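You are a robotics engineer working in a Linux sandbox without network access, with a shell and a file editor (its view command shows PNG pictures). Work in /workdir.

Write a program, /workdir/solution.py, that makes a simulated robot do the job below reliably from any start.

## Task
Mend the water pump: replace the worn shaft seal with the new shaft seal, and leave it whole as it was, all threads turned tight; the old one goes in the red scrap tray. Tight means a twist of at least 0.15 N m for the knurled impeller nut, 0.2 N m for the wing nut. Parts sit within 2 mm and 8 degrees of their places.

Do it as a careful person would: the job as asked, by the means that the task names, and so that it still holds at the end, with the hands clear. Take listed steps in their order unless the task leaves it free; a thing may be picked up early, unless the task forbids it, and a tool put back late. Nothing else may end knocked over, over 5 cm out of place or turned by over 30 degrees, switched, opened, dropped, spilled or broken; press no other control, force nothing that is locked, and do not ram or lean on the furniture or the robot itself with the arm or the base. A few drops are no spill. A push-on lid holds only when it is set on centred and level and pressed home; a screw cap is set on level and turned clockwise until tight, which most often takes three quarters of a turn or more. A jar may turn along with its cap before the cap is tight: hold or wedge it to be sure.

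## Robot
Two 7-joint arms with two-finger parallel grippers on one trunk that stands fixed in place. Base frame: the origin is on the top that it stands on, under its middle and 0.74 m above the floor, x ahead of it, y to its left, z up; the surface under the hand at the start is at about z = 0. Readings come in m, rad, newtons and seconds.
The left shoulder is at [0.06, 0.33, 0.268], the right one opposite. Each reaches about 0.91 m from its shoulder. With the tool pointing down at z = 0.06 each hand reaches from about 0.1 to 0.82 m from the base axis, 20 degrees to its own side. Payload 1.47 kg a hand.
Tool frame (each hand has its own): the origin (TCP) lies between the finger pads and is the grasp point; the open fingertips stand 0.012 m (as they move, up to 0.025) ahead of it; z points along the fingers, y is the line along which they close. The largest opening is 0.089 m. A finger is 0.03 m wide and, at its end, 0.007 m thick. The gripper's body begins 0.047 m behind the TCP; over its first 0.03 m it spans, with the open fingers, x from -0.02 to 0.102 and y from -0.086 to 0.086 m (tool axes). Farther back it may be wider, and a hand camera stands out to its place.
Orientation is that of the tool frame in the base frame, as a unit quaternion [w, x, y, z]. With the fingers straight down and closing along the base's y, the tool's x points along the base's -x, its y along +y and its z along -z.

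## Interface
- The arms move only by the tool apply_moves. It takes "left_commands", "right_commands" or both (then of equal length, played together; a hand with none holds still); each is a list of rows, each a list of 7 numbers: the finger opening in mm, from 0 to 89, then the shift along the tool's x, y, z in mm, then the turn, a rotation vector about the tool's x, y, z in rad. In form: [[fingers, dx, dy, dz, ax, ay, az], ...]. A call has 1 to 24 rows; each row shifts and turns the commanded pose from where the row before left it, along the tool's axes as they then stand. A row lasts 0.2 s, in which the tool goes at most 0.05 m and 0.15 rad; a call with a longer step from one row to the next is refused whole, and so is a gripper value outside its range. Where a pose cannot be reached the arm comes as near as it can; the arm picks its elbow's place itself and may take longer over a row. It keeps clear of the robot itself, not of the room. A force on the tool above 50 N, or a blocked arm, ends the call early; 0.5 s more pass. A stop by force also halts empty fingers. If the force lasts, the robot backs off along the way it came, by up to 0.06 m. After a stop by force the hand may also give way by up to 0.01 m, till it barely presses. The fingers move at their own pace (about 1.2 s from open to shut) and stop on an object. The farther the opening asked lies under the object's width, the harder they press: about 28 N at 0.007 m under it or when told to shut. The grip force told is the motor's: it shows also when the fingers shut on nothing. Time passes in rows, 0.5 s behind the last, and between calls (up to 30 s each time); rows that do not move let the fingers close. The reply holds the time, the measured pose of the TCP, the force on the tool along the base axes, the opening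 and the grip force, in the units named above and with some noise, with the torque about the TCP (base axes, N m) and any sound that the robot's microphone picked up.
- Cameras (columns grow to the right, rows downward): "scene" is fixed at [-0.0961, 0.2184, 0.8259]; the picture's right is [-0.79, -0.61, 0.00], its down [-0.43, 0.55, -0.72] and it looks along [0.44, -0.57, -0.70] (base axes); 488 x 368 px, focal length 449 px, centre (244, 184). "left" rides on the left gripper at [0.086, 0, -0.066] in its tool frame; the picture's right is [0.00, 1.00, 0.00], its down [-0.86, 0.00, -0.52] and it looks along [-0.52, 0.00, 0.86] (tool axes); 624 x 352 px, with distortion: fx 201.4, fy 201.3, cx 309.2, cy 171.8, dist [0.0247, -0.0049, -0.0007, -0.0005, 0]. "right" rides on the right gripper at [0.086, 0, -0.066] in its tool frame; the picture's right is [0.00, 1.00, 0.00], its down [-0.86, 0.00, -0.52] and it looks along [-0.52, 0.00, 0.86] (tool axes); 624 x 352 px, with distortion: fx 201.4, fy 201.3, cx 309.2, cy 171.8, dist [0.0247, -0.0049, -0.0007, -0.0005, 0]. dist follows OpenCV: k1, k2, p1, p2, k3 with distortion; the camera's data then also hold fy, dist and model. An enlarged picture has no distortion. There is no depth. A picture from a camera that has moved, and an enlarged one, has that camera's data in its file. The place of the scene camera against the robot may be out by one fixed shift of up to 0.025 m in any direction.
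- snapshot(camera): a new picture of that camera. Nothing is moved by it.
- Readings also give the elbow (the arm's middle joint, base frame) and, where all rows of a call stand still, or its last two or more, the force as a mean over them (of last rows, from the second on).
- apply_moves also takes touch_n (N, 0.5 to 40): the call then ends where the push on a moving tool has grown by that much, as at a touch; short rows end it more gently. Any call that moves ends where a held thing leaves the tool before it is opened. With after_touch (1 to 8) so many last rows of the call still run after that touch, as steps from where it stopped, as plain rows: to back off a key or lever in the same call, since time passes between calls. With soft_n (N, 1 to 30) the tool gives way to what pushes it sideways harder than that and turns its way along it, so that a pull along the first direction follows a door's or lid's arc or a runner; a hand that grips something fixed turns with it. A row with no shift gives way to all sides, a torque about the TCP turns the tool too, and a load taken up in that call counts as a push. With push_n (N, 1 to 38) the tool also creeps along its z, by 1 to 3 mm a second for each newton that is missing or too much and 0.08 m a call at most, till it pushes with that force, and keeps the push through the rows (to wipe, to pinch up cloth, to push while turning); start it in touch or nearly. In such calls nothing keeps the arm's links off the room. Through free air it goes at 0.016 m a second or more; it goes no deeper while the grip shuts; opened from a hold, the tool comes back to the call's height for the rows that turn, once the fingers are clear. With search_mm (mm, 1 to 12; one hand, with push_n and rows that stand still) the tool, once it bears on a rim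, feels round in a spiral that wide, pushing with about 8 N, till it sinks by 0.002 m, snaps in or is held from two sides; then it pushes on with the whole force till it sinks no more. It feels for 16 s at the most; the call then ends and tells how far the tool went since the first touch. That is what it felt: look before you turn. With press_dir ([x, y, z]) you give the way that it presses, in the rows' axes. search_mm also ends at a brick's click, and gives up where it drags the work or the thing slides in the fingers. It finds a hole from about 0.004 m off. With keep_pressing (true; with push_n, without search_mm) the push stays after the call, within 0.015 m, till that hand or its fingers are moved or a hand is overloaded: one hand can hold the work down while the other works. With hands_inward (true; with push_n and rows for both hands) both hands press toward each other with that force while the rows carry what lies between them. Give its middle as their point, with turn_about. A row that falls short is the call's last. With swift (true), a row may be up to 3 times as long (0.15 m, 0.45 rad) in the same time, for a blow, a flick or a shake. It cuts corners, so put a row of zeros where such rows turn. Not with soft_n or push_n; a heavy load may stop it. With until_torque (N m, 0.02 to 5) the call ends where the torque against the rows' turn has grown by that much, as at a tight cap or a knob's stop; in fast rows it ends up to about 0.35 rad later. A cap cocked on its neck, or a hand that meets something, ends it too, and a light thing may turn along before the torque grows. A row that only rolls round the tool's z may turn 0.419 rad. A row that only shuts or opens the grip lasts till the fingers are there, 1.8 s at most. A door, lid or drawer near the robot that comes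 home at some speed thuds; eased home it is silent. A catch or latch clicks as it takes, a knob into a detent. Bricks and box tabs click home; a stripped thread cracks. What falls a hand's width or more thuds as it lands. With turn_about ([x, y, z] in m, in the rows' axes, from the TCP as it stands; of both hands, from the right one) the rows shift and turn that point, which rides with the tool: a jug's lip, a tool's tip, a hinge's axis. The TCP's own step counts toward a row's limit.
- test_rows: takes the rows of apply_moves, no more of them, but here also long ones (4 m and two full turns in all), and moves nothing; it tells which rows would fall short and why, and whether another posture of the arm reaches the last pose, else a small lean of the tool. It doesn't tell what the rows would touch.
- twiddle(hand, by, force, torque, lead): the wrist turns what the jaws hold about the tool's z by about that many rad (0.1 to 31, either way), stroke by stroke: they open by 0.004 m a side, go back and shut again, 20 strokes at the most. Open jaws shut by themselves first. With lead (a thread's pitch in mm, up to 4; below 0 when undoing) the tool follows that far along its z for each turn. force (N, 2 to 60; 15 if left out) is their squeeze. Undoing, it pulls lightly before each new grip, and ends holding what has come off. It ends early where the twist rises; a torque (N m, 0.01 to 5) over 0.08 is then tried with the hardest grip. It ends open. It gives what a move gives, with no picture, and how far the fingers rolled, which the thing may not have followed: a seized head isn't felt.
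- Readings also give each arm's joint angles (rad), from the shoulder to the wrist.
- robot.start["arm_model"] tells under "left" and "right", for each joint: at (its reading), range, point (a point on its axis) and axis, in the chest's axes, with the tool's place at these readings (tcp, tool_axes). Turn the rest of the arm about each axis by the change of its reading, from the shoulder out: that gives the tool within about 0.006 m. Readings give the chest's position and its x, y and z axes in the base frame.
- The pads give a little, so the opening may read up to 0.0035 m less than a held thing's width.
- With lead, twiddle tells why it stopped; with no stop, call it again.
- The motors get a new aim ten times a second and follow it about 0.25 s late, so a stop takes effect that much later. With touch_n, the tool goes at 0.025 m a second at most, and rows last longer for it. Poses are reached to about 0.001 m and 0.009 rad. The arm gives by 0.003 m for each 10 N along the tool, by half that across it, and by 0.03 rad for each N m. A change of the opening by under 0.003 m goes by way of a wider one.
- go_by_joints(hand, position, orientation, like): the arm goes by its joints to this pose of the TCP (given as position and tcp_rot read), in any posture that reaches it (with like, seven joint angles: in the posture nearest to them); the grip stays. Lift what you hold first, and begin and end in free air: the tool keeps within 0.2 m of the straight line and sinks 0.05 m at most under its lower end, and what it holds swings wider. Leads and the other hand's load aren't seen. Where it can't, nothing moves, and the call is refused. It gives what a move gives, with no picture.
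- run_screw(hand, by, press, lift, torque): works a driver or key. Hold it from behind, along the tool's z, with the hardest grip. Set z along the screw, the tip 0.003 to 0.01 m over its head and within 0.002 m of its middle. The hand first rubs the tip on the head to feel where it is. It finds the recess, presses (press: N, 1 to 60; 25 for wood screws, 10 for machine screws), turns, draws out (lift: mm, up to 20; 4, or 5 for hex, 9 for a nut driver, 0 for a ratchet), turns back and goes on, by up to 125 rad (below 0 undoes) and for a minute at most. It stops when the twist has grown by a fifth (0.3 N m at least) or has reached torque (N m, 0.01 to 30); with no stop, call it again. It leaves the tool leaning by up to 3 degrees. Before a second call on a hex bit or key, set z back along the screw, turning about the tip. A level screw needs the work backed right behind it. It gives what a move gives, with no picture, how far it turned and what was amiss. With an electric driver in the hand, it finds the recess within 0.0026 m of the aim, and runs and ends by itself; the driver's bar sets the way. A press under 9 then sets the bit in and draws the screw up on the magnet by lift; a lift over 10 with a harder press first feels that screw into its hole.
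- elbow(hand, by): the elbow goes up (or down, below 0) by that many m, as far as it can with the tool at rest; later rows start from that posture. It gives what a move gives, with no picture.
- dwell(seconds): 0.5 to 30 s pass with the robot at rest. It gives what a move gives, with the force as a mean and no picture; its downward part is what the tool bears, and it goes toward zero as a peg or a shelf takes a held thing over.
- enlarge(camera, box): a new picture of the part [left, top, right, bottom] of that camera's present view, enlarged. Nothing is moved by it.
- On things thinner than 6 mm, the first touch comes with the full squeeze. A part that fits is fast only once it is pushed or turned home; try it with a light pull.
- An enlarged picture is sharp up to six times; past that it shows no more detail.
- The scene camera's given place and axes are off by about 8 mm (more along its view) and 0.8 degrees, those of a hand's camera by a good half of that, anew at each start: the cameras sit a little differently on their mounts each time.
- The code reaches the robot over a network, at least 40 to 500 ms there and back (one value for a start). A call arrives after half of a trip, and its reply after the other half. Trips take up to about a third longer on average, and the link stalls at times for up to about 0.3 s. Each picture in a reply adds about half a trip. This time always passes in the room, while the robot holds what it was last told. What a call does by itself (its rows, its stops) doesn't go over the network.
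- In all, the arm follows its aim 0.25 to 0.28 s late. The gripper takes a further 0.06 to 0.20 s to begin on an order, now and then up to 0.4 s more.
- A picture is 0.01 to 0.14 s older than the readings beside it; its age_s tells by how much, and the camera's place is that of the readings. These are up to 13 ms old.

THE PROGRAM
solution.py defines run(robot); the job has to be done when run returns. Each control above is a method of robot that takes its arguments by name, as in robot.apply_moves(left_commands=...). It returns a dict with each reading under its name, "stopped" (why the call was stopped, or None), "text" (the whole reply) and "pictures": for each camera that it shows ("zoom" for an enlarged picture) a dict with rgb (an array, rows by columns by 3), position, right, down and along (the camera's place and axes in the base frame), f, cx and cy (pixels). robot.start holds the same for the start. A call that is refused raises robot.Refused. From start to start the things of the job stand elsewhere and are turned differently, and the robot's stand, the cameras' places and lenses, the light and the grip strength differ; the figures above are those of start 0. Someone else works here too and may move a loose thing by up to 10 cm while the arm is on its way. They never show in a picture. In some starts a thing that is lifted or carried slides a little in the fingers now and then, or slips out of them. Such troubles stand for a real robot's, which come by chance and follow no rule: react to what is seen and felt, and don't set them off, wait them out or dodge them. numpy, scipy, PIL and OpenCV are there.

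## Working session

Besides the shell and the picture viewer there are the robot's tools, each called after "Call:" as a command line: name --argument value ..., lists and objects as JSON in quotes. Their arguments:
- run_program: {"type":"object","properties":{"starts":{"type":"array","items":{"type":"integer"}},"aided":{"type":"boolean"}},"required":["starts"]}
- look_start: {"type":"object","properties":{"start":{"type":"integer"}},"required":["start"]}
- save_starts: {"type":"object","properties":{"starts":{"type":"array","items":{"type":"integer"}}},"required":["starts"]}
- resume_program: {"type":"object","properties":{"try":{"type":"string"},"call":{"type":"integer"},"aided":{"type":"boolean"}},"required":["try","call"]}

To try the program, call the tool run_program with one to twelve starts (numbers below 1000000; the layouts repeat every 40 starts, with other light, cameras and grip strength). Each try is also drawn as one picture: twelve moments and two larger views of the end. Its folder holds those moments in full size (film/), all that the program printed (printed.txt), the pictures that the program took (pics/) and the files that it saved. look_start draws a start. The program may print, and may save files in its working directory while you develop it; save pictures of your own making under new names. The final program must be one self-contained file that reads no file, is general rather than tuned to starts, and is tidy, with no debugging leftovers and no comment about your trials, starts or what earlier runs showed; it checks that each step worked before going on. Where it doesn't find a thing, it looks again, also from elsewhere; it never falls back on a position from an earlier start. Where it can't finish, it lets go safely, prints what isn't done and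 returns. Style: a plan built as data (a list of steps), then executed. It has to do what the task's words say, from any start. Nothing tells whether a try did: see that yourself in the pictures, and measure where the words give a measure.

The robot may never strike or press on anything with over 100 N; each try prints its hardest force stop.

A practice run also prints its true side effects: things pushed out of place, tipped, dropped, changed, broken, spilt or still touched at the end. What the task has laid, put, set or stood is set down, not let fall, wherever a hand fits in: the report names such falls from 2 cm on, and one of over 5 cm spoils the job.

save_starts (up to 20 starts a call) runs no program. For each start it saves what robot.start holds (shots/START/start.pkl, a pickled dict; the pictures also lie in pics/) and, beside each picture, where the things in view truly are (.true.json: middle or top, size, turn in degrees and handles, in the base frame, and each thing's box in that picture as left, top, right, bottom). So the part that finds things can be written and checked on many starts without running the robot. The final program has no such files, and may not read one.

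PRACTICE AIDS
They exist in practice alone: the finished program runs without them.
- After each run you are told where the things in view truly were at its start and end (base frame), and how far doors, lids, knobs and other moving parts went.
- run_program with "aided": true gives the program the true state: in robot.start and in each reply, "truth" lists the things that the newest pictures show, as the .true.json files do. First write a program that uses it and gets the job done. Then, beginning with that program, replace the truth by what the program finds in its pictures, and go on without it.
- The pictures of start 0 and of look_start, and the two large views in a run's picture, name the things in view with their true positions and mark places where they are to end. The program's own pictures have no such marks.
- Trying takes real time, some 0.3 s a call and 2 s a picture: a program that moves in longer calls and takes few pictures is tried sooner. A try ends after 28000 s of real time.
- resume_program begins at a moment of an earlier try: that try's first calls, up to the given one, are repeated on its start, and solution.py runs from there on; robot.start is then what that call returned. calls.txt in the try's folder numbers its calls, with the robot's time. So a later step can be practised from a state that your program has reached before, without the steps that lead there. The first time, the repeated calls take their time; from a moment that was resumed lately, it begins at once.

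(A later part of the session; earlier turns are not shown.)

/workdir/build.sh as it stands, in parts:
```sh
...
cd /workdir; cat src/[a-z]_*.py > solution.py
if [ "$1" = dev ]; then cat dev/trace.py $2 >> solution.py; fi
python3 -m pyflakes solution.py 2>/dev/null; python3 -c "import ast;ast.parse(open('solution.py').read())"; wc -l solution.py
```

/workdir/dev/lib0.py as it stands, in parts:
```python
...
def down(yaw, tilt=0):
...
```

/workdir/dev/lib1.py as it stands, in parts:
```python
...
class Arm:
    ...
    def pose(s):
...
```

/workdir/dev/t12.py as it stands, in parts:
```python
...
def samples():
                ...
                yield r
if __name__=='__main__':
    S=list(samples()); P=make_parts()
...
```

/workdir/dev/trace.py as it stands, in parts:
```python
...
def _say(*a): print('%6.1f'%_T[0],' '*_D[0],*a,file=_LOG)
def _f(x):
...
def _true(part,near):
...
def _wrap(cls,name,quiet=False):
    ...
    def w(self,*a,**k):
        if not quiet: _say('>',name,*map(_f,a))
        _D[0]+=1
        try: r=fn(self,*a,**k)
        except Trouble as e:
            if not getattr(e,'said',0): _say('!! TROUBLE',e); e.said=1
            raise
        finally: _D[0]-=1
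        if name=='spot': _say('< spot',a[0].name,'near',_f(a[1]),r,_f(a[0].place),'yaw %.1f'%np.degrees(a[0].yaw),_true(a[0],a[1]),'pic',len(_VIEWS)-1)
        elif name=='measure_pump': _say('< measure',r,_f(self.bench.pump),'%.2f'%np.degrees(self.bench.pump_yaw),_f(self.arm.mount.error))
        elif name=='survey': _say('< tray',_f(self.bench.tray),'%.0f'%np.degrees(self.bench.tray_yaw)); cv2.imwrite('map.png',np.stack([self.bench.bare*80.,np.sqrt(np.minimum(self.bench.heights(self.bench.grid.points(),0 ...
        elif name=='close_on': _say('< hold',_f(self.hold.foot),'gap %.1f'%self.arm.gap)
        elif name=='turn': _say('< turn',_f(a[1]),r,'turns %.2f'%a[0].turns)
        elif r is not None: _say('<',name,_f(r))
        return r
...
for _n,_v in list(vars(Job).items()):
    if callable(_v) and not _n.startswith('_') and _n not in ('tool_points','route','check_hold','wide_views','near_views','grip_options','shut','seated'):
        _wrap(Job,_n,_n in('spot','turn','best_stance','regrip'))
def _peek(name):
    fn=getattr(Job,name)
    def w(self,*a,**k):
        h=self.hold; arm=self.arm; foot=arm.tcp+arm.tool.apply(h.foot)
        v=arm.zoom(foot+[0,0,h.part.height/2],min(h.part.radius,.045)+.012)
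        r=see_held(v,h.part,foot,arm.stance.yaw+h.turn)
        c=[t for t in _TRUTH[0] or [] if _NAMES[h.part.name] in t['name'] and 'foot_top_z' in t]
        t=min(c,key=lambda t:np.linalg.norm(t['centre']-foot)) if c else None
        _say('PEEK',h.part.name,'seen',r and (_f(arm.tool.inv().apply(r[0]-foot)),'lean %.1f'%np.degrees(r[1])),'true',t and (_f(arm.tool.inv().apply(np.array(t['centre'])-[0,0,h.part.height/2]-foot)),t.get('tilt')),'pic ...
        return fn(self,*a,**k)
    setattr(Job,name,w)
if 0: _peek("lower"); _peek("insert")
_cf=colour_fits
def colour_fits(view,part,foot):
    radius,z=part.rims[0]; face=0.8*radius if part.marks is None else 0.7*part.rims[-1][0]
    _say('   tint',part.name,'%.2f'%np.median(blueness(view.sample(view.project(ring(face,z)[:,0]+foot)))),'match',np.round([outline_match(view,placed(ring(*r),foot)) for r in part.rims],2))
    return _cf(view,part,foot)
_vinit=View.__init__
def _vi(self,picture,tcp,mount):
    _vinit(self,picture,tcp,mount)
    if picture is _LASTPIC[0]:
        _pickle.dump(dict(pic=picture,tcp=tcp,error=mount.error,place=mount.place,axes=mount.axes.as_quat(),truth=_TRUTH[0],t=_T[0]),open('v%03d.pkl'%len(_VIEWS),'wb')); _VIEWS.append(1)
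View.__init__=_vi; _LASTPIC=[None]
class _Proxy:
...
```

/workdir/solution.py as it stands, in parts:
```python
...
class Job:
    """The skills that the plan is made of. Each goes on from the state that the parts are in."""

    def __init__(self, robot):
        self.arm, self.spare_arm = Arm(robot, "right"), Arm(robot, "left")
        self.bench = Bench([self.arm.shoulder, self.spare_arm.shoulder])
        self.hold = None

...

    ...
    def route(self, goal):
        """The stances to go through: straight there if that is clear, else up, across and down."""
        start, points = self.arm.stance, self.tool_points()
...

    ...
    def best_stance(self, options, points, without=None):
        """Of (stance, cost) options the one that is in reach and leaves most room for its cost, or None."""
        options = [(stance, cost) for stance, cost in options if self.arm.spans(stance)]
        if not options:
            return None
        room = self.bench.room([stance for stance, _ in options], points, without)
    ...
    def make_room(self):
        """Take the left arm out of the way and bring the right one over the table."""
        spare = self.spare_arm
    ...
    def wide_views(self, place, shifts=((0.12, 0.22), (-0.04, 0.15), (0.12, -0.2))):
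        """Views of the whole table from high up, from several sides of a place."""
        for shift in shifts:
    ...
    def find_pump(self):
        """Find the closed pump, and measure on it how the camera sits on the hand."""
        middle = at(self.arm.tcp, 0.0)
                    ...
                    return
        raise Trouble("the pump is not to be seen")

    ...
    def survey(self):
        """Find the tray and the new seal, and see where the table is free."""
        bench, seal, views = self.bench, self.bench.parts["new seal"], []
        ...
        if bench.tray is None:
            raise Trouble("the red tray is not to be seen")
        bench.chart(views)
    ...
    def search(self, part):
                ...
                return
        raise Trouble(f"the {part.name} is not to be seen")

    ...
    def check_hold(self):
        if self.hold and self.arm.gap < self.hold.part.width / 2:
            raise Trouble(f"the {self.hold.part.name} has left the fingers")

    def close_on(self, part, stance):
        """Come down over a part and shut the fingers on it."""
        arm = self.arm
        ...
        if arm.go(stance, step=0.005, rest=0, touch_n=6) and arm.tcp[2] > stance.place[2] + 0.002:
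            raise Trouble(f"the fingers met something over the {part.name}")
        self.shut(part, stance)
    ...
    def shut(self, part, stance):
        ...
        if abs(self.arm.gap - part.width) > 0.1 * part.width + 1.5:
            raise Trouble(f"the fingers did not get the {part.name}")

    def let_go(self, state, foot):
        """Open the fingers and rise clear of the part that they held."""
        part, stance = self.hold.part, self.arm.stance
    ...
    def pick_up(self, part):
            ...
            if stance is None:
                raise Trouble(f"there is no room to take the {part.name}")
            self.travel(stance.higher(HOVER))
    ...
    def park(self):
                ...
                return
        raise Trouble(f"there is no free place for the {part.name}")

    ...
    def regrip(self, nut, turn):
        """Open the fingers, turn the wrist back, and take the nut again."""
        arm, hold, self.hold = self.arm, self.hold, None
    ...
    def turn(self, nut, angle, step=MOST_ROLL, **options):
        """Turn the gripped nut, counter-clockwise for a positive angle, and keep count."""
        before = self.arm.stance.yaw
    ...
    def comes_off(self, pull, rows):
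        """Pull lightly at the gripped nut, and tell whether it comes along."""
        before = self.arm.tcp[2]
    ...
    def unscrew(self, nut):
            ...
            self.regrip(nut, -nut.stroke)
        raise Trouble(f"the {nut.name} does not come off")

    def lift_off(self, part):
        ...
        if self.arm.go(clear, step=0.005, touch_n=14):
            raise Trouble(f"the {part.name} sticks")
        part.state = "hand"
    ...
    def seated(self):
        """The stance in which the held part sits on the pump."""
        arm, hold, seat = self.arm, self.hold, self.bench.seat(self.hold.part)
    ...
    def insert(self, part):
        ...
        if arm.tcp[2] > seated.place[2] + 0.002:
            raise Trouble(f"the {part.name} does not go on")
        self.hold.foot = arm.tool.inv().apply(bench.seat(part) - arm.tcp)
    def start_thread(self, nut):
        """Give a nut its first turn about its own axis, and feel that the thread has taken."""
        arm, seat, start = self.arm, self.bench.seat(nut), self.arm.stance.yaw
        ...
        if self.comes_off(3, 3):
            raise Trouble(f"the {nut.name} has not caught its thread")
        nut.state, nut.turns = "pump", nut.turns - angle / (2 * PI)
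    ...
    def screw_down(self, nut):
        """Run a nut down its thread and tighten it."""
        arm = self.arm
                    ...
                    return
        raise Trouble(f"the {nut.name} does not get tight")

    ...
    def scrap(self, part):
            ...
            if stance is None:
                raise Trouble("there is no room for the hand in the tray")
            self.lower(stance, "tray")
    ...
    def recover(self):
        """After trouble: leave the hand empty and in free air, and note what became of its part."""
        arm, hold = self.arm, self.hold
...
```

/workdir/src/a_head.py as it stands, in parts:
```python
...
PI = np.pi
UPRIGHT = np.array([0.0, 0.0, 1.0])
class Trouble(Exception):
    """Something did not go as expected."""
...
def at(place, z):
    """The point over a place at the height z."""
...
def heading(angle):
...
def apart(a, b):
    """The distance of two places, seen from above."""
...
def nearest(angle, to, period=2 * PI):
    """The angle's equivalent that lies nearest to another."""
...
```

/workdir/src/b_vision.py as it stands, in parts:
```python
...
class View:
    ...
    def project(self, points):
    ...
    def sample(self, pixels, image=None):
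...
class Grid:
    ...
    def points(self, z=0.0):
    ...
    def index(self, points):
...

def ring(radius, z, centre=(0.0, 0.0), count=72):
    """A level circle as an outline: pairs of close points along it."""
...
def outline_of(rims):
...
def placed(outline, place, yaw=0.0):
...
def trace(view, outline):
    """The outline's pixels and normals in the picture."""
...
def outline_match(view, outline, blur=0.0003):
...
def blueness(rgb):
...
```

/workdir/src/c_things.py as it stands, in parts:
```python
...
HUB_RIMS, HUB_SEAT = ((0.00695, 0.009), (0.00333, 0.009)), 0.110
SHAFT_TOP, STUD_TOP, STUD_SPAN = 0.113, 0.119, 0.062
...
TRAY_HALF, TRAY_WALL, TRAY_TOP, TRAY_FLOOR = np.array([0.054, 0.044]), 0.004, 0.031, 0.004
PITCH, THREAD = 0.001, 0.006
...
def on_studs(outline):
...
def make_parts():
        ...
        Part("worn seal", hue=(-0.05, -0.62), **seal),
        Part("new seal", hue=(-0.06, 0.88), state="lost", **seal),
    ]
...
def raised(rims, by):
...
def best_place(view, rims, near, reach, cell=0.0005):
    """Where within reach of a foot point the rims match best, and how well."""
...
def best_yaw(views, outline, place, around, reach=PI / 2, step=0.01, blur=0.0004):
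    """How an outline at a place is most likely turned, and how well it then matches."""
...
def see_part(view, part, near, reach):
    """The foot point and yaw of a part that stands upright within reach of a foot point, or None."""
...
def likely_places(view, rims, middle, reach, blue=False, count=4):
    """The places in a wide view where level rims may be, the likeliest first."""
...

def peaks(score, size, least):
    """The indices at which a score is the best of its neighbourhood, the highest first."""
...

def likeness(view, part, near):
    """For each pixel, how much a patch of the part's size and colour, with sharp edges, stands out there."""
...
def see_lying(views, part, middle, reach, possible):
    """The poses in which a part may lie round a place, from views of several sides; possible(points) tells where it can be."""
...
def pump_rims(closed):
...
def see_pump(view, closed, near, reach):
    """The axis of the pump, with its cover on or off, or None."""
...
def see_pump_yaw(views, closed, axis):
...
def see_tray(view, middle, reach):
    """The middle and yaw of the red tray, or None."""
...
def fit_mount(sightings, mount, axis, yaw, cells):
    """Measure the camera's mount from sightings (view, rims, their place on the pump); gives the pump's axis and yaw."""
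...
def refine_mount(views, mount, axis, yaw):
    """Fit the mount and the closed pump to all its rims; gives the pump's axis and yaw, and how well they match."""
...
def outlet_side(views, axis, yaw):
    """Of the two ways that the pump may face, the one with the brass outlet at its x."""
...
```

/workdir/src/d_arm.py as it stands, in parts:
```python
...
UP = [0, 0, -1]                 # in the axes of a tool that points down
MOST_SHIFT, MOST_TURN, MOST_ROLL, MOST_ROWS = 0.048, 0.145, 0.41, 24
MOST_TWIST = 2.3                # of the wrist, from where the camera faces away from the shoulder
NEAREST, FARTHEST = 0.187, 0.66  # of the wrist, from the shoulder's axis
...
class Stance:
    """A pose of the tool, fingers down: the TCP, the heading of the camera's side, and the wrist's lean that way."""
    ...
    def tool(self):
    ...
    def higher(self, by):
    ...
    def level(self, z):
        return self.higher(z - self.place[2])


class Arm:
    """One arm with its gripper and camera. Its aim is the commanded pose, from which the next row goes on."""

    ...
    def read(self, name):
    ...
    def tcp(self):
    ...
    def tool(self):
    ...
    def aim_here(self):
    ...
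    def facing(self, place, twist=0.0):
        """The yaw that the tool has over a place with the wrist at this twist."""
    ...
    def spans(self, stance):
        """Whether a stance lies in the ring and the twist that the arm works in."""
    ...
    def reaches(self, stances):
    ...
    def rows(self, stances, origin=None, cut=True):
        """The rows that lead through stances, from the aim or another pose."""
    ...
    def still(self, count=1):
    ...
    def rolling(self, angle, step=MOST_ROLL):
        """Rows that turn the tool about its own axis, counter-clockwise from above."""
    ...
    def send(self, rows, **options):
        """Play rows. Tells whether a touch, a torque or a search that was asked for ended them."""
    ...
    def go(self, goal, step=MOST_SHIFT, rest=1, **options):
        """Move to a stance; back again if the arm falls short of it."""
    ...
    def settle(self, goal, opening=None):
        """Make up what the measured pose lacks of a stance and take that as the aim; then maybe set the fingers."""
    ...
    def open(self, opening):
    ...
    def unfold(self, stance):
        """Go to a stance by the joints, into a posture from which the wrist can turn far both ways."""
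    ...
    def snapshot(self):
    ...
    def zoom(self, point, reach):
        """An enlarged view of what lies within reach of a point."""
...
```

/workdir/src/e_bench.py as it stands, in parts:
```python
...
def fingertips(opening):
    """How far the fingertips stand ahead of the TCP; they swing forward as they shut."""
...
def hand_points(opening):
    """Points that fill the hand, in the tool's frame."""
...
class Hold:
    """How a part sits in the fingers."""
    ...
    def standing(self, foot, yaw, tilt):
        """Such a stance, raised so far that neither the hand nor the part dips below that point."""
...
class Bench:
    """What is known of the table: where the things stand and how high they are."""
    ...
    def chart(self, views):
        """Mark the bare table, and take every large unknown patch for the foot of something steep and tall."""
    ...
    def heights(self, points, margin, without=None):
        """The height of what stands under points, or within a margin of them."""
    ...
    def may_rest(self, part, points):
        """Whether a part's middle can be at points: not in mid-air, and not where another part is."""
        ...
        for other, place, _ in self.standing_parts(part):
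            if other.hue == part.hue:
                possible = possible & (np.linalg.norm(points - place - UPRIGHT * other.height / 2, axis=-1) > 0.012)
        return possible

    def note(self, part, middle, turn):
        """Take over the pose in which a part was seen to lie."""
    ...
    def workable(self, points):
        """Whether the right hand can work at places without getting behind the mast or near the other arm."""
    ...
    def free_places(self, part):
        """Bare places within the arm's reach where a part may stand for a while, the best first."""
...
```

```bash
cd /workdir; python3 - <<'E'
p='src/c_things.py'; s=open(p).read()
i=s.index('def peaks'); j=s.index('def likeness'); pk=s[i:j]; s=s[:i]+s[j:]; open(p,'w').write(s)
p='src/b_vision.py'; s=open(p).read(); i=s.index('def ring('); s=s[:i]+pk+s[i:]; open(p,'w').write(s)
E
cat > src/f_job.py <<'E'


# ---------------------------------------------------------------- the job

WIDE_HEIGHT, HOVER = 0.33, 0.045
TWISTS = np.arange(-2.25, 2.3, 0.25)
TILTS = np.radians([0, 7, 13, 18, 24])
STEEP_TILTS = np.radians([-60, -52, -44, -35, -25, -12, 0, 12, 20, 26, 32])
PAD_SPOTS = ((0.0, 0.005), (0.005, 0.003), (0.010, 0.002))      # toward the lower corner of a pad, and back from its tip


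class Job:
    """The skills that the plan is made of. Each goes on from the state that the parts are in."""

    def __init__(self, robot):
        self.arm, self.spare_arm = Arm(robot, "right"), Arm(robot, "left")
        self.bench = Bench([self.arm.shoulder, self.spare_arm.shoulder])
        self.hold, self.chosen, self.shunned = None, [], []

    def follow(self, name, skills):
        """Use the skill that a part's state calls for, until it is in a state that calls for none."""
        part = self.bench.parts[name]
        for _ in range(12):
            if part.state not in skills:
                return
            skills[part.state](self, part)
        raise Trouble(f"the {name} does not get to its place")

    # -------- getting about

    def tool_points(self):
        return self.hold.points(round(self.arm.gap)) if self.hold else hand_points(self.arm.opening)

    def route(self, goal):
        """The stances to go through: straight there if that is clear, else up, across and down."""
        start = self.arm.stance
        way = [start, *self.arm.way(start, goal, 0.02)]
        lacking = self.bench.lacking(way, self.tool_points(), 0.02)
        if lacking.max() <= 0:
            return [goal]
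        height = max(stance.place[2] + max(lack, 0.0) for stance, lack in zip(way, lacking))
        return [stance.level(height) for stance in (start, goal) if height > stance.place[2] + 0.002] + [goal]

    def can_travel(self, goal, *onward):
        corners = [self.arm.stance, *self.route(goal), *onward]
        ways = [self.arm.way(a, b) for a, b in zip(corners, corners[1:])]
        return self.arm.reaches([step for way in ways for step in way[::-(len(way) // 4 + 1)][::-1]])

    def travel(self, goal):
        *corners, goal = self.route(goal)
        for corner in corners:
            self.arm.go(corner, rest=0)
            self.check_hold()
        self.arm.go(goal, step=0.035)
        self.check_hold()

    def best_stance(self, options, points, without=None):
        """Of (stance, cost) options the one that is in reach and leaves most room for its cost, or None.

        Stances like those that have led to trouble cost more.
        """
        options = [(stance, cost + sum(stance.resembles(other) for other in self.shunned))
                   for stance, cost in options if self.arm.spans(stance)]
        ranked = []
        for first in range(0, len(options), 100):
            stances, costs = zip(*options[first:first + 100])
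            room = self.bench.room(stances, points, without)
            ranked += [(cost - 250 * free, stance) for stance, cost, free in zip(stances, costs, room) if free > 0]
        for _, stance in sorted(ranked, key=lambda option: option[0])[:30]:
            if self.can_travel(stance.higher(HOVER), stance):
                self.chosen = [stance]
                return stance
        return None

    def overlook(self, point, height, ahead=0.0, twist=0.0):
        """Stand over a point, or so that it lies some way toward the camera; as near to that as the arm gets."""
        arm = self.arm
        places = [(at(point, height) - ahead * heading(arm.facing(point, turn)), turn)
                  for turn in sorted(TWISTS, key=lambda turn: abs(turn - twist))]
        stances = [stance for stance in (Stance(place, arm.facing(place, turn)) for place, turn in places) if arm.spans(stance)][:5]
        radius = np.clip(apart(point, arm.shoulder), NEAREST + 0.03, FARTHEST - 0.05)
        for azimuth in (arm.facing(point), 0.8 * arm.facing(point)):
            stances.append(Stance(at(arm.shoulder + radius * heading(azimuth), height), azimuth - twist))
        for stance in stances:
            stance = stance.higher(max(self.bench.lacking([stance], self.tool_points(), 0.015)[0], 0.0))
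            if self.can_travel(stance):
                return self.travel(stance)
        raise Trouble("the hand does not get where it has to look")

    # -------- finding things

    def make_room(self):
        """Take the left arm out of the way and bring the right one over the table."""
        spare = self.spare_arm
        aside = spare.shoulder + [0.26, 0.15, 0.42]
        if apart(spare.tcp, aside) > 0.02:
            spare.send(spare.rows([Stance(place, spare.stance.yaw) for place in (at(spare.tcp, aside[2]), aside)]))
        self.arm.unfold(Stance(self.arm.shoulder + [0.24, 0.18, WIDE_HEIGHT + 0.02], 0.0))

    def wide_views(self, place, shifts):
        """Views of the whole table from high up, from several sides of a place."""
        for shift in shifts:
            point = at(place[:2] + shift, 0.0)
            self.overlook(point, WIDE_HEIGHT, twist=self.arm.facing(point))
            yield self.arm.snapshot()

    def surroundings(self, place):
        """A place, and then those round it that the hand can stand over."""
        yield at(place, 0.0)
        for angle in np.arange(6) * PI / 3:
            middle = np.maximum(at(place, 0.0) + 0.2 * heading(angle), [self.arm.shoulder[0] + 0.06, -np.inf, 0.0])
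            if self.bench.workable(middle) and self.bench.others[self.bench.grid.index(middle)] < 0.2:
                yield middle

    def near_views(self, middle, z):
        """Enlarged views of what lies round a place, from three sides."""
        for twist in (0.0, 1.5, -1.5):
            self.overlook(middle, 0.27, 0.02, twist)
            yield self.arm.zoom(at(middle, z), 0.13)

    def find_pump(self):
        """Find the closed pump, and measure on it how the camera sits on the hand."""
        middle = at(self.arm.tcp, 0.0)
        self.arm.send(self.arm.still())
        views = chain([self.arm.snapshot()], self.wide_views(middle, ((0.04, 0.2), (-0.08, 0.1), (0.04, -0.2))))
        for view, turn in zip(views, (0.0, 0.45, -0.45, 0.2)):
            for place in likely_places(view, pump_rims(True), middle, 0.35, blue=True, count=1):
                if self.measure_pump(place, turn):
                    return
        raise Trouble("the pump is not to be seen")

    def measure_pump(self, axis, turn):
        arm, views = self.arm, []
        arm.opening = 60
        for height, twist in ((0.26, -1.8), (0.18, -1.8), (0.18, 0.0), (0.18, 1.8), (0.26, 1.8)):
            self.overlook(axis, height, twist=twist + turn)
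            views.append(arm.zoom(at(axis, 0.12), 0.02 + 0.22 * height))
            if len(views) == 1:
                axis, match = best_place(views[0], pump_rims(True), axis, 0.03, 0.0012)
                if match < 0.25:
                    return False
        sightings = [(view, pump_rims(True), (0.0, 0.0)) for view in views]
        axis, _ = fit_mount(sightings, arm.mount, axis, 0.0, (0.0012, 0.0005))
        hub = raised(HUB_RIMS, HUB_SEAT)
        yaw, _ = best_yaw(views, on_studs(outline_of(hub)), axis, 0.0, blur=0.0008)
        for side in (1, -1):
            stud = placed(np.array([0, side * STUD_SPAN, STUD_TOP]), axis, yaw)
            self.overlook(stud, 0.18, twist=0.6 * side)
            views.append(arm.zoom(stud, 0.03))
            sightings += [(view, hub, (0.0, side * STUD_SPAN)) for view in (views[-1], views[0], views[4])]
        axis, yaw = fit_mount(sightings, arm.mount, axis, yaw, (0.0003,))
        axis, yaw, matches = refine_mount(views, arm.mount, axis, yaw)
        if min(matches[:5]) < 0.3:
            arm.mount.error = np.zeros(6)
            return False
        self.bench.pump, self.bench.pump_yaw = axis, outlet_side(views[:5], axis, yaw)
        return True

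    def survey(self):
        """Find the tray and the new seal, and see where the table is free."""
        bench, seal, views = self.bench, self.bench.parts["new seal"], []
        for view in self.wide_views(bench.pump, ((0.12, -0.2), (0.08, -0.02), (-0.04, 0.15), (0.12, 0.22))):
            views.append(view)
            if bench.tray is None:
                bench.tray, bench.tray_yaw = see_tray(view, bench.pump, 0.45) or (None, 0.0)
            if seal.state == "lost":
                self.pick_out(seal, view, bench.pump, 0.4)
        if bench.tray is None:
            self.find_tray(bench.pump)
        bench.chart(views)
        if seal.state == "lost":
            seal.place = bench.pump
            self.search(seal)

    def spot(self, part, near, reach):
        """Look closely for a part that stands upright near a foot point, and note where it stands."""
        found = see_part(self.arm.zoom(near + [0, 0, part.height / 2], min(part.radius, 0.045) + reach + 0.006), part, near, reach)
        if found:
            part.place, part.yaw = found
        return bool(found)

    def pick_out(self, part, view, middle, reach):
        """Look closer at the places where a part seems to stand on the table, until one of them shows it."""
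        for place in likely_places(view, part.rims, middle, reach, blue=part.hue[1] > 0.3):
            if self.bench.heights(place, 0.004, part) == 0 and self.spot(part, place, 0.006):
                part.state = "table"
                return True
        return False

    def search(self, part):
        """Find a part that is not where it was, however it lies."""
        clear, poses = 0.52 if part.flat else 0.65, []
        for middle in self.surroundings(part.place):
            views = []
            for view in self.near_views(middle, 0.05):
                views.append(view)
                if self.pick_out(part, view, middle, 0.13):
                    return
            poses += see_lying(views, part, middle, 0.14, lambda points: self.bench.may_rest(part, points))
            if any(match > clear for match, _, _ in poses):
                break
        match, middle, turn = max(poses, key=lambda pose: pose[0], default=(0.0, None, None))
        if match < 0.8 * clear:
            raise Trouble(f"the {part.name} is not to be seen")
        self.bench.note(part, middle, turn)

    def pump_stands(self):
        """See from where the hand is that the pump stands where it stood."""
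        bench = self.bench
        axis = see_pump(self.arm.zoom(at(bench.pump, 0.11), 0.06), bench.closed, bench.pump, 0.008)
        return axis is not None and apart(axis, bench.pump) < 0.002

    def find_pump_again(self):
        """Measure the pump's place anew from two sides. Tells whether it was seen."""
        bench = self.bench
        for view in self.near_views(bench.pump, 0.1):
            for place in likely_places(view, pump_rims(bench.closed), bench.pump, 0.13, count=1):
                views, axes = [], []
                for twist in (-1.2, 1.2):
                    self.overlook(place, 0.2, 0.05 if self.hold else 0.0, twist)
                    views.append(self.arm.zoom(at(place, 0.11), 0.075))
                    axes.append(see_pump(views[-1], bench.closed, place, 0.012))
                if all(axis is not None for axis in axes) and apart(*axes) < 0.002:
                    bench.pump = np.mean(axes, 0)
                    bench.pump_yaw = see_pump_yaw(views, bench.closed, bench.pump)
                    return True
        return False

    def find_tray(self, near):
        for middle in self.surroundings(near):
            self.overlook(middle, WIDE_HEIGHT, 0.02)
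            found = see_tray(self.arm.snapshot(), middle, 0.25)
            if found:
                self.bench.tray, self.bench.tray_yaw = found
                return
        raise Trouble("the red tray is not to be seen")

    def go_to_tray(self):
        """Go over the tray, wherever it stands now, and measure it from there."""
        bench = self.bench
        for _ in range(3):
            self.overlook(bench.tray, 0.2, 0.03)
            before, found = bench.tray, see_tray(self.arm.zoom(at(bench.tray, 0.02), 0.1), bench.tray, 0.15)
            if found:
                bench.tray, bench.tray_yaw = found
            else:
                self.find_tray(before)
            if apart(bench.tray, before) < 0.015:
                return
        raise Trouble("the red tray does not stay where it is seen")

    # -------- taking hold and letting go

    @property
    def holding(self):
        return self.hold is not None and self.arm.gap > 1.5

    def check_hold(self):
        if self.hold and not self.holding:
            raise Trouble(f"the {self.hold.part.name} has left the fingers")

    def close_on(self, part, stance, width):
        """Come down over a part and shut the fingers on it."""
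        arm = self.arm
        arm.go(stance.higher(0.02), step=0.03)
        arm.settle(stance.higher(0.02))
        if arm.go(stance, step=0.005, rest=0, touch_n=6) and arm.tcp[2] > stance.place[2] + 0.002:
            raise Trouble(f"the fingers met something over the {part.name}")
        self.shut(part, stance, width)
        self.hold = Hold(part, arm.tool.inv().apply(part.place - arm.tcp) * [1, 0, 1], part.yaw - stance.yaw, stance.tilt)

    def shut(self, part, stance, width):
        self.arm.settle(stance, opening=0)
        if abs(self.arm.gap - width) > 0.1 * width + 1.5:
            raise Trouble(f"the fingers did not get the {part.name}")

    def lift(self, part, by):
        """Raise the gripped part straight up, without forcing it."""
        part.state = "hand"
        if self.arm.go(self.arm.stance.higher(by), step=0.005, touch_n=14):
            raise Trouble(f"the {part.name} sticks")
        self.check_hold()

    def let_go(self, state, foot):
        """Open the fingers and rise clear of the part that they held."""
        part = self.hold.part
        part.state, part.place, part.yaw = state, foot, self.arm.stance.yaw + self.hold.turn
        self.hold = None
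        self.arm.open(part.opening)
        self.arm.go(self.arm.stance.higher(HOVER), step=0.02)

    def upright_grips(self, part, shares=(0.0,)):
        """The ways to take an upright part, each with its cost; shares tell how much of the usual depth they may give up."""
        ahead, tips = self.arm.facing(part.place), fingertips(part.width)
        yaws = [nearest(part.yaw, ahead, PI) + turn for turn in (0, PI, -PI)] if part.flat else ahead - TWISTS
        for yaw, tilt, shift, share in product(yaws, TILTS, (0.0, 0.005), shares):
            stance = Stance(part.place, yaw, tilt)
            over = np.interp(share, (0, 1), (part.grip - tips, part.height)) + 0.015 * np.sin(tilt)
            stance.place = part.place + heading(yaw) * shift + [0, 0, over] - stance.tool.apply([0, 0, tips])
            yield stance, 0.3 * abs(ahead - yaw) + 5 * tilt + 60 * shift + 1.2 * (tilt > 0 or shift > 0) + 5 * share

    def righting_grips(self, part, width):
        """The ways to take a part that leans or lies on its side, so that tilting the hand stands it up."""
        waist, way = part.place + part.axis * part.waist, np.arctan2(part.axis[1], part.axis[0])
        for yaw in nearest(way, self.arm.facing(waist), PI) + np.array([0, PI, -PI]):
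            lean = np.arctan2(part.axis @ heading(yaw), part.axis[2])
            ways = product(STEEP_TILTS, PAD_SPOTS) if part.radius < 0.02 else [(lean, PAD_SPOTS[0])]
            for tilt, (along, deep) in ways:
                stance = Stance(waist, yaw, tilt)
                stance.place = waist - stance.tool.apply([np.sign(tilt) * along, 0, fingertips(width) - deep])
                left = abs(tilt - lean - np.clip(tilt - lean, STEEP_TILTS[0], STEEP_TILTS[-1]))
                yield stance, 8 * left + abs(tilt) + 150 * along

    def pick_up(self, part):
        """Take a part that stands on the table, if it is still there when the hand gets there."""
        self.arm.opening = part.opening
        stance = self.best_stance(self.upright_grips(part), hand_points(part.opening), part)
        if stance is None:
            part.state = "lost"
            raise Trouble(f"there is no room to take the {part.name}")
        self.travel(stance.higher(HOVER))
        place, yaw = part.place, part.yaw
        if not self.spot(part, place, 0.008):
            part.state = "lost"
        elif apart(place, part.place) < 0.003 and abs(part.yaw - yaw) < 0.15:
            turn = part.yaw - yaw if part.flat else 0.0
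            self.close_on(part, Stance(stance.place + part.place - place, stance.yaw + turn, stance.tilt), part.width)
            self.hold.square = stance.tilt == 0 and abs(self.hold.foot[0]) < 0.003
            self.lift(part, 0.015)

    def pick_up_fallen(self, part):
        """Take a part as it was seen to lie; a wing nut on its side is taken by the tips of its wings."""
        upright = part.axis is UPRIGHT
        width = 2000 * part.radius if part.flat and not upright else part.width
        self.arm.opening, part.state = max(part.opening, width + 10), "lost"
        grips = self.upright_grips(part, (0.0, 0.3, 0.55, 0.7, 0.85)) if upright else self.righting_grips(part, width)
        stance = self.best_stance(grips, hand_points(self.arm.opening))
        if stance is None:
            raise Trouble(f"there is no room to take the {part.name}")
        self.travel(stance.higher(HOVER))
        self.close_on(part, stance, width)
        self.hold.square = False
        self.hold.tilt -= np.arctan2(part.axis @ heading(stance.yaw), part.axis[2])
        self.lift(part, 0.015)

    def set_down(self, stance, state):
        """Bring the held part down until it stands, let it go, and see that it is there."""
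        arm, hold = self.arm, self.hold
        self.travel(stance.higher(0.02))
        arm.settle(stance.higher(0.02))
        if not arm.go(stance.higher(0.008), step=0.005, rest=0, touch_n=3):
            arm.go(stance.higher(-0.012), step=0.002, rest=0, touch_n=2.5)
        self.check_hold()
        self.let_go(state, at(arm.tcp + arm.tool.apply(hold.foot), TRAY_FLOOR if state == "tray" else 0.0))
        if not self.spot(hold.part, hold.part.place, 0.012):
            hold.part.state = "lost"

    def park(self, part):
        """Stand the held part on a free place of the table, as upright as the hand can turn it."""
        hold = self.hold
        tilts = {np.clip(hold.tilt, STEEP_TILTS[k], STEEP_TILTS[-1 - k]) for k in range(3)}
        places = (place for place in self.bench.free_places(part) if all(apart(place, s.place) > 0.03 for s in self.shunned[-2:]))
        for place in islice(places, 8):
            options = [(hold.standing(place, self.arm.facing(place, twist), tilt), 0.4 * abs(twist) + 8 * abs(tilt - hold.tilt))
                       for twist, tilt in product(TWISTS, tilts)]
            stance = self.best_stance(options, hold.points(part.opening))
            if stance:
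                return self.set_down(stance, "table")
        raise Trouble(f"there is no free place for the {part.name}")

    def lay_in_tray(self, part):
        arm, bench, hold = self.arm, self.bench, self.hold
        if not hold.square:
            return self.park(part)
        self.go_to_tray()
        spots = [(placed(np.array([x, y, TRAY_FLOOR]), bench.tray, bench.tray_yaw), np.hypot(x, y))
                 for x, y in product((0.0, 0.014, -0.014), (0.0, 0.012, -0.012, 0.02, -0.02))]
        yaws = nearest(bench.tray_yaw, arm.facing(bench.tray), PI / 2) + np.arange(-2, 3) * PI / 4
        options = [(hold.standing(spot + [0, 0, rise], yaw, tilt), 30 * off + 0.3 * abs(arm.facing(spot) - yaw) + 300 * rise + 8 * tilt)
                   for (spot, off), yaw, rise, tilt in product(spots, yaws, (0.0, 0.008), TILTS[:4])]
        stance = self.best_stance(options, hold.points(part.opening))
        if stance is None:
            raise Trouble("there is no room for the hand in the tray")
        self.set_down(stance, "tray")

    # -------- on the pump

    def see_on_pump(self, part, twist, within):
        """See from just over it that a part is where it should be on the pump, which may have moved; if not, it is lost."""
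        for again in (False, True):
            if again:
                self.find_pump_again()
            seat, turn = self.bench.seat(part), twist - again * np.copysign(0.8, twist)
            self.travel(Stance(at(seat, max(seat[2] + part.grip + 0.032, 0.16)), self.arm.facing(seat, turn)))
            found = self.spot(part, seat, 0.005) and apart(part.place, seat) < within
            part.place = seat
            if found:
                return True
        part.state = "lost"
        return False

    def grip_on_pump(self, part, twist):
        """Shut the fingers on a part that sits on the pump, with the wrist at or near a twist. Tells whether it was there."""
        arm = self.arm
        arm.opening = part.opening
        if not self.see_on_pump(part, twist, 0.0025):
            return False
        if part.flat:
            twist = nearest(arm.facing(part.place) - part.yaw, np.sign(twist) * (MOST_TWIST - PI / 2), PI)
        else:
            part.yaw = self.bench.pump_yaw
        self.close_on(part, Stance(part.place + [0, 0, part.grip], arm.facing(part.place, twist)), part.width)
        return True

    def square_twist(self):
        """The least twist at which the fingers close along the line of the studs."""
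        return nearest(self.arm.facing(self.bench.pump) - self.bench.pump_yaw, 0.0, PI)

    def regrip(self, nut, turn):
        """Open the fingers, turn the wrist back, and take the nut again."""
        arm, hold, self.hold = self.arm, self.hold, None
        arm.opening = nut.opening
        arm.send(arm.still() + (arm.rolling(turn) if turn else []))
        self.shut(nut, Stance(self.bench.seat(nut) + [0, 0, nut.grip], arm.stance.yaw), nut.width)
        self.hold = Hold(nut, UPRIGHT * nut.grip, hold.turn)

    def turn(self, nut, angle, step=MOST_ROLL, **options):
        """Turn the gripped nut, counter-clockwise for a positive angle, and keep count."""
        before = self.arm.stance.yaw
        stopped = self.arm.send(self.arm.rolling(angle, step), **options)
        nut.rise = np.clip(nut.rise + (self.arm.stance.yaw - before) / (2 * PI) * PITCH, 0.0, THREAD)
        self.check_hold()
        return stopped

    def comes_off(self, pull):
        """Pull lightly at the gripped nut, and tell whether it comes along."""
        before = self.arm.tcp[2]
        self.arm.send(self.arm.still(3), push_n=pull, press_dir=UP)
        self.check_hold()
        return self.arm.tcp[2] > before + 0.004

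    def unscrew(self, nut):
        arm = self.arm
        for _ in range(int(2.5 * THREAD / PITCH * 2 * PI / nut.stroke)):
            before = arm.tcp[2]
            self.turn(nut, arm.twist + nut.stroke / 2, push_n=3, press_dir=UP)
            if arm.tcp[2] > before + 0.006 or (nut.rise > THREAD - 0.4 * PITCH and self.comes_off(4)):
                return
            self.regrip(nut, -nut.stroke)
        raise Trouble(f"the {nut.name} does not come off")

    def lift_off(self, part):
        """Take a part off the pump."""
        if self.grip_on_pump(part, part.stroke / 2 or self.square_twist()):
            if part.stroke:
                self.unscrew(part)
            self.lift(part, max(part.guide + 0.012 + part.grip - self.arm.stance.place[2], 0.002))

    def seated(self):
        """The stance in which the held part sits on the pump."""
        arm, hold, seat = self.arm, self.hold, self.bench.seat(self.hold.part)
        if hold.part.stroke:
            return hold.stance(seat, arm.facing(seat, -hold.part.stroke / 2))
        yaw = nearest(self.bench.pump_yaw - hold.turn, arm.facing(seat))
        return hold.stance(seat, yaw if abs(arm.facing(seat) - yaw) < 2.2 else nearest(yaw, arm.facing(seat), PI))

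    def insert(self, part):
        """Lower the held part over its shaft or studs, feeling for them if need be."""
        arm, bench = self.arm, self.bench
        if not self.hold.square:
            return self.park(part)
        part.rise = THREAD if part.stroke else 0.0
        self.overlook(bench.pump, 0.2, 0.05, arm.facing(bench.pump) - self.seated().yaw)
        if not (self.pump_stands() or self.find_pump_again()):
            raise Trouble("the pump is not to be seen")
        seated = self.seated()
        over, home = seated.higher(part.guide + 0.005 - bench.seat(part)[2]), seated.place[2]
        self.travel(over.higher(0.012))
        arm.settle(over.higher(0.012))
        if not arm.go(over, step=0.005, rest=0, touch_n=3):
            arm.settle(over)
            arm.go(seated.higher(-0.004), step=0.004, rest=0, touch_n=3)
        for _ in range(1 if part.stroke else 3):
            if not part.stroke and arm.tcp[2] > home + 0.0012:
                arm.go(arm.stance.level(home - 0.004), step=0.003, rest=0, touch_n=8)
            self.check_hold()
            if arm.tcp[2] > home + 0.0015:
                arm.send(arm.still(8), push_n=5 if part.stroke else 10, search_mm=4)
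        self.check_hold()
        if arm.tcp[2] > home + 0.002:
            raise Trouble(f"the {part.name} does not go on")
        self.hold.foot = arm.tool.inv().apply(bench.seat(part) - arm.tcp)
        part.state = "loose"

    def start_thread(self, nut):
        """Give a nut its first turn about its own axis, and feel that the thread has taken."""
        arm, seat, start = self.arm, self.bench.seat(nut), self.arm.stance.yaw
        angle = min(PI, nut.stroke / 2 - arm.twist)
        yaws = np.linspace(start, start - angle, MOST_ROWS + 1)[1:]
        arm.send(arm.rows([self.hold.stance(seat, yaw).level(arm.aim[0][2]) for yaw in yaws]), push_n=4)
        if self.comes_off(3):
            nut.state = "hand"
            raise Trouble(f"the {nut.name} has not caught its thread")
        nut.rise -= angle / (2 * PI) * PITCH
        self.regrip(nut, PI)

    def screw_down(self, nut):
        """Run a nut down its thread and tighten it."""
        arm = self.arm
        if nut.rise > THREAD - 0.3 * PITCH:
            self.start_thread(nut)
        for _ in range(int(3 * THREAD / PITCH * 2 * PI / nut.stroke)):
            if nut.stroke / 2 - arm.twist < 0.3:
                self.regrip(nut, nut.stroke)
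            left, free = nut.stroke / 2 - arm.twist, (nut.rise / PITCH - 0.15) * 2 * PI
            if free > 0.3:
                stopped = self.turn(nut, -min(left, free), push_n=3, until_torque=0.14)
            else:
                stopped = self.turn(nut, -min(left, 2.5), 0.11, push_n=3, until_torque=0.12)
            if stopped and self.tighten(nut):
                return
        raise Trouble(f"the {nut.name} does not get tight")

    def tighten(self, nut):
        """Turn a nut slowly from a fresh grip, and tell whether it was felt to take its twist."""
        for torque in nut.torques:
            self.regrip(nut, (PI if nut.flat else 2.0) if self.arm.twist > 0.9 else 0.0)
            if self.turn(nut, -0.9, 0.04, until_torque=torque):
                return True
        return False

    def secure(self, part):
        """Screw down or press home a part that is over its shaft or studs, let it go, and see that it sits."""
        if not self.hold:
            if part.rise and not part.stroke:
                return self.lift_off(part)
            if not self.grip_on_pump(part, -part.stroke / 2 or self.square_twist()):
                return
        if part.stroke:
            self.screw_down(part)
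        else:
            self.arm.send(self.arm.still(6), push_n=14)
        part.rise = 0.0
        self.let_go("loose", self.bench.seat(part))
        if self.see_on_pump(part, self.arm.twist, 0.0015):
            part.state = "pump"

    # -------- the end, and trouble

    def stand_back(self):
        self.overlook(self.bench.pump + [0.0, -0.1, 0.0], WIDE_HEIGHT)

    def recover(self):
        """After trouble: leave the hand empty and in free air, and note what became of its part."""
        arm, hold = self.arm, self.hold
        self.shunned, self.chosen = self.shunned + self.chosen, []
        arm.aim_here()
        arm.send(arm.still())
        if hold and hold.part.state == "hand":
            if self.holding and not arm.go(arm.stance.higher(0.03), step=0.005, touch_n=9) and self.holding:
                return self.park(hold.part)
            hold.part.state, hold.part.place, hold.part.yaw = "lost", at(arm.tcp, 0.0), arm.stance.yaw + hold.turn
        self.hold = None
        arm.open(hold.part.opening if hold else max(arm.opening, min(round(arm.gap) + 10, 89), 30))
        if arm.tcp[2] < 0.25:
            arm.go(arm.stance.higher(HOVER), step=0.02)
E
cat > src/g_plan.py <<'E'


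# ---------------------------------------------------------------- the plan

# What to do with a part in each state. A step is done when its part is in a state that is not named.
FETCH = {"lost": Job.search, "fallen": Job.pick_up_fallen}
TAKE_OFF = {**FETCH, "pump": Job.lift_off, "loose": Job.lift_off, "hand": Job.park}
SCRAP = {**TAKE_OFF, "table": Job.pick_up, "hand": Job.lay_in_tray}
FIT = {**FETCH, "table": Job.pick_up, "hand": Job.insert, "loose": Job.secure}

PLAN = [
    ("make room for the right arm", Job.make_room),
    ("find the pump", Job.find_pump),
    ("find the tray and the new seal", Job.survey),
    ("take off the first wing nut", Job.follow, "first wing nut", TAKE_OFF),
    ("take off the second wing nut", Job.follow, "second wing nut", TAKE_OFF),
    ("take off the cover", Job.follow, "cover", TAKE_OFF),
    ("take off the knurled nut", Job.follow, "knurled nut", TAKE_OFF),
    ("take off the impeller", Job.follow, "impeller", TAKE_OFF),
    ("put the worn seal in the red tray", Job.follow, "worn seal", SCRAP),
    ("fit the new seal", Job.follow, "new seal", FIT),
    ("fit the impeller", Job.follow, "impeller", FIT),
    ("screw the knurled nut on tight", Job.follow, "knurled nut", FIT),
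    ("fit the cover", Job.follow, "cover", FIT),
    ("screw the first wing nut on tight", Job.follow, "first wing nut", FIT),
    ("screw the second wing nut on tight", Job.follow, "second wing nut", FIT),
    ("take the hand clear", Job.stand_back),
]
ATTEMPTS = 6


def carry_out(job, troubles, skill, *arguments):
    """Do one step, with a new attempt after each trouble. Tells whether it is done."""
    for attempt in range(ATTEMPTS):
        try:
            if attempt:
                job.recover()
            skill(job, *arguments)
            return True
        except troubles as trouble:
            print(f"Trouble: {trouble}.")
    return False


def run(robot):
    job, troubles = Job(robot), (Trouble, robot.Refused)
    for number, (_, *step) in enumerate(PLAN):
        if not carry_out(job, troubles, *step):
            carry_out(job, troubles, Job.recover)
            print("Not done: " + "; ".join(words for words, *_ in PLAN[number:]) + ".")
            return
    print("The new seal is in, the pump is closed and tight, and the worn seal lies in the red tray.")
E
python3 - <<'E'
p='/workdir/src/d_arm.py'; s=open(p).read()
s=s.replace('''        return self.higher(z - self.place[2])
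''','''        return self.higher(z - self.place[2])

    def resembles(self, other):
        return apart(self.place, other.place) < 0.02 and abs(self.yaw - other.yaw) + 2 * abs(self.tilt - other.tilt) < 0.4
''')
open(p,'w').write(s)
E
./build.sh
```

```text
1546 solution.py
```

```bash
cd /workdir; python3 - <<'E'
p='src/f_job.py'; s=open(p).read()
def rep(a,b):
    global s
    assert s.count(a)>=1,a
    s=s.replace(a,b)
rep('self.lift(part, 0.015)','self.lift(part, HOVER)')
rep('''            part.state = "lost"
            raise Trouble(f"there is no room to take the {part.name}")
        self.travel(stance.higher(HOVER))
        place''','''            part.state, part.axis = "fallen", UPRIGHT
            return
        self.travel(stance.higher(HOVER))
        place''')
rep('''        places = (place for place in self.bench.free_places(part) if all(apart(place, s.place) > 0.03 for s in self.shunned[-2:]))
        for place in islice(places, 8):
''','''        places = islice(self.bench.free_places(part), 8)
        for place in sorted(places, key=lambda place: sum(apart(place, stance.place) < 0.02 for stance in self.shunned) > 1):
''')
open(p,'w').write(s)
p='src/e_bench.py'; s=open(p).read()
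rep('''            if other.hue == part.hue:
                possible = possible & (np.linalg.norm(points - place - UPRIGHT * other.height / 2, axis=-1) > 0.012)
''','''            possible = possible & (np.linalg.norm(points - place - UPRIGHT * other.height / 2, axis=-1) > 0.01)
''')
open(p,'w').write(s)

p='dev/trace.py'; s=open(p).read()
i=s.index('def _peek'); j=s.index('_vinit=')
s=s[:i]+'''_cf=colour_fits
def colour_fits(view,part,foot):
    radius,z=max(part.rims); _TINT[0]='tint %.2f match %s'%(np.median(blueness(view.sample(view.project(ring(.8*radius,z)[:,0]+foot)))),np.round([outline_match(view,placed(ring(*r),foot)) for r in part.rims],2))
    return _cf(view,part,foot)
_TINT=['']
_sl=see_lying
def see_lying(views,part,*a):
    r=_sl(views,part,*a)
    _say('   poses',[('%.2f'%m,_f(c),int(np.degrees(np.arccos(t.as_matrix()[2,2])))) for m,c,t in sorted(r,key=lambda p:-p[0])[:3]],_true(part,part.place),'pic',len(_VIEWS)-1)
    return r
'''+s[j:]
rep("_true(a[0],a[1]),'pic',len(_VIEWS)-1)","_true(a[0],a[1]),_TINT[0],'pic',len(_VIEWS)-1); _TINT[0]=''\n        elif name=='search': _say('< search',a[0].state,_f(a[0].place),'axis',_f(a[0].axis),'rise',_f(a[0].rise))")
rep("'turns %.2f'%a[0].turns","'turns %.2f'%(a[0].rise*1000)")
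rep("'shut','seated'","'shut','seated','upright_grips','righting_grips','surroundings','can_travel','square_twist'")
rep("_n in('spot','turn','best_stance','regrip')","_n in('spot','turn','best_stance','regrip','overlook')")
open(p,'w').write(s)
E
cat > dev/t15.py <<'E'
from t12 import *
exec(compile(open('/workdir/src/f_job.py').read(),'f_job','exec'))
class FakeArm(Arm):
    def __init__(s): s.shoulder=np.array([.06,-.33,0])
def fake(r):
    j=Job.__new__(Job); j.arm=FakeArm(); j.bench=b=Bench([np.array([.06,-.33,0]),np.array([.06,.33,0])])
    b.pump,b.pump_yaw,b.tray,b.tray_yaw=r['pump'],r['pump_yaw'],r['tray'],r['tray_yaw']; j.shunned=[]; j.can_travel=lambda *a:True
    return j
if __name__=='__main__':
  done={}
  for r in samples():
    j=fake(r); b=j.bench; p=b.parts[r['name']]; c=np.array(r['true']['centre']); t=time.time()
    for n,(pl) in done.get(r['s'],{}).items(): b.parts[n].state='table'; b.parts[n].place=pl
    done.setdefault(r['s'],{})[r['name']]=c-[0,0,p.height/2] if apart(c,b.pump)>.07 else np.array([.3,.6,0])
    names=list(b.parts)
    for n in names[:names.index(p.name)]:
        if b.parts[n].state=='pump': b.parts[n].state='lost'
    if r['true']['tilt']==0 and c[2]<.021 and len(sys.argv)<2: continue
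    p.state='lost'
    poses=sorted(see_lying(r['wide'],p,r['last'],.14,lambda q:b.may_rest(p,q)),key=lambda x:-x[0])
    m,mid,turn=poses[0]; b.note(p,mid,turn); out=''
    if p.state=='fallen':
        up=p.axis is UPRIGHT; w=2000*p.radius if p.flat and not up else p.width; p.state='lost'
        s=j.best_stance(j.upright_grips(p,(0,.3,.55,.7,.85)) if up else j.righting_grips(p,w),hand_points(max(p.opening,w+10))); p.state='fallen'
        out='NO ROOM' if s is None else 'tilt %.0f twist %.0f upright at %.0f'%(np.degrees(s.tilt),np.degrees(j.arm.facing(s.place)-s.yaw),np.degrees(s.tilt-np.arctan2(p.axis@heading(s.yaw),p.axis[2])))
    print(r['s'],p.name[:11].ljust(11),np.round((c-b.pump)*1e3).astype(int),r['true']['tilt'],'| m %.2f/%.2f'%(m,poses[1][0] if len(poses)>1 else 0),'err',np.round((p.place+p.axis*p.height/2-c)*1e3).astype(int),'lean %.0f'%np.degrees(np.arccos(p.axis[2])),p.state,'%.0f'%(p.rise*1e3),out,'%.0fs'%(time.time()-t),flush=True)
E
cd dev; python3 t15.py
```

```text
2 second wing [  0 -91   6] 115 | m 0.57/0.50 err [0 0 0] lean 112 fallen 0 NO ROOM 43s
2 knurled nut [  0   0 116] 0 | m 0.90/0.60 err [0 0 0] lean 0 loose 6  17s
2 impeller    [ 0  0 96] 0 | m 0.43/0.37 err [ 67   0 -11] lean 90 fallen 0 NO ROOM 10s
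5 worn seal   [  -8 -101   12] 90 | m 0.59/0.56 err [  2 131  75] lean 81 fallen 0 NO ROOM 36s
5 new seal    [-25 122   6] 180 | m 0.94/0.64 err [-1 -1  0] lean 0 fallen 0 tilt 7 twist 0 upright at 7 24s
10 new seal    [ 45 126  13] 90 | m 0.70/0.47 err [ 1 -1  0] lean 89 fallen 0 tilt 0 twist 32 upright at 89 13s
11 second wing [ 64 -71   9] 73 | m 0.48/0.44 err [-67  75 122] lean 92 fallen 0 NO ROOM 47s
11 knurled nut [ 22  -2 100] 180 | m 0.94/0.58 err [0 0 0] lean 0 fallen 0 tilt 0 twist 57 upright at 0 16s
11 impeller    [  6  33 116] 26 | m 0.56/0.38 err [ 1  0 -1] lean 25 fallen 0 tilt -25 twist -15 upright at 0 7s
11 new seal    [-24  -6  89] 90 | m 0.65/0.55 err [0 0 0] lean 88 fallen 0 NO ROOM 19s
12 first wing  [ 54 168   7] 90 | m 0.71/0.35 err [ 1 -1  0] lean 87 fallen 0 tilt 32 twist -104 upright at -55 20s
12 second wing [-10 -38 117] 90 | m 0.58/0.51 err [ 0 -1  2] lean 89 fallen 0 NO ROOM 20s
12 knurled nut [  9  21 100] 180 | m 0.94/0.57 err [0 0 0] lean 0 fallen 0 tilt 0 twist -14 upright at 0 14s
12 new seal    [ 68 155   6] 180 | m 0.93/0.56 err [1 0 0] lean 0 fallen 0 tilt 24 twist 98 upright at 24 15s
14 knurled nut [ -6 -38 108] 0 | m 0.90/0.56 err [0 0 0] lean 0 fallen 0 tilt 0 twist -29 upright at 0 19s
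14 worn seal   [ 0  0 82] 0 | m 0.70/0.69 err [ -52 -132  -68] lean 61 fallen 0 NO ROOM 21s
16 knurled nut [ 21  -5 100] 180 | m 0.92/0.60 err [1 0 1] lean 0 fallen 0 tilt 0 twist 72 upright at 0 13s
16 impeller    [ 0  0 96] 0 | m 0.60/0.37 err [ 0 -2 -1] lean 157 fallen 0 NO ROOM 5s
16 new seal    [ 68 107  13] 90 | m 0.76/0.64 err [0 0 0] lean 90 fallen 0 tilt 32 twist 87 upright at -58 14s
18 first wing  [87 67  6] 115 | m 0.61/0.50 err [0 1 0] lean 108 fallen 0 tilt 32 twist 9 upright at -76 22s
18 impeller    [ 0  0 96] 0 | m 0.70/0.68 err [0 0 0] lean 0 loose 0  6s
19 knurled nut [ 26   1 105] 90 | m 0.65/0.62 err [ 29 -17 -90] lean 78 fallen 0 NO ROOM 14s
19 impeller    [-142 -173    9] 177 | m 0.56/0.33 err [ 9 10  6] lean 150 fallen 0 NO ROOM 7s
20 second wing [  0 -62 126] 0 | m 0.60/0.53 err [0 0 1] lean 0 loose 6  24s
```

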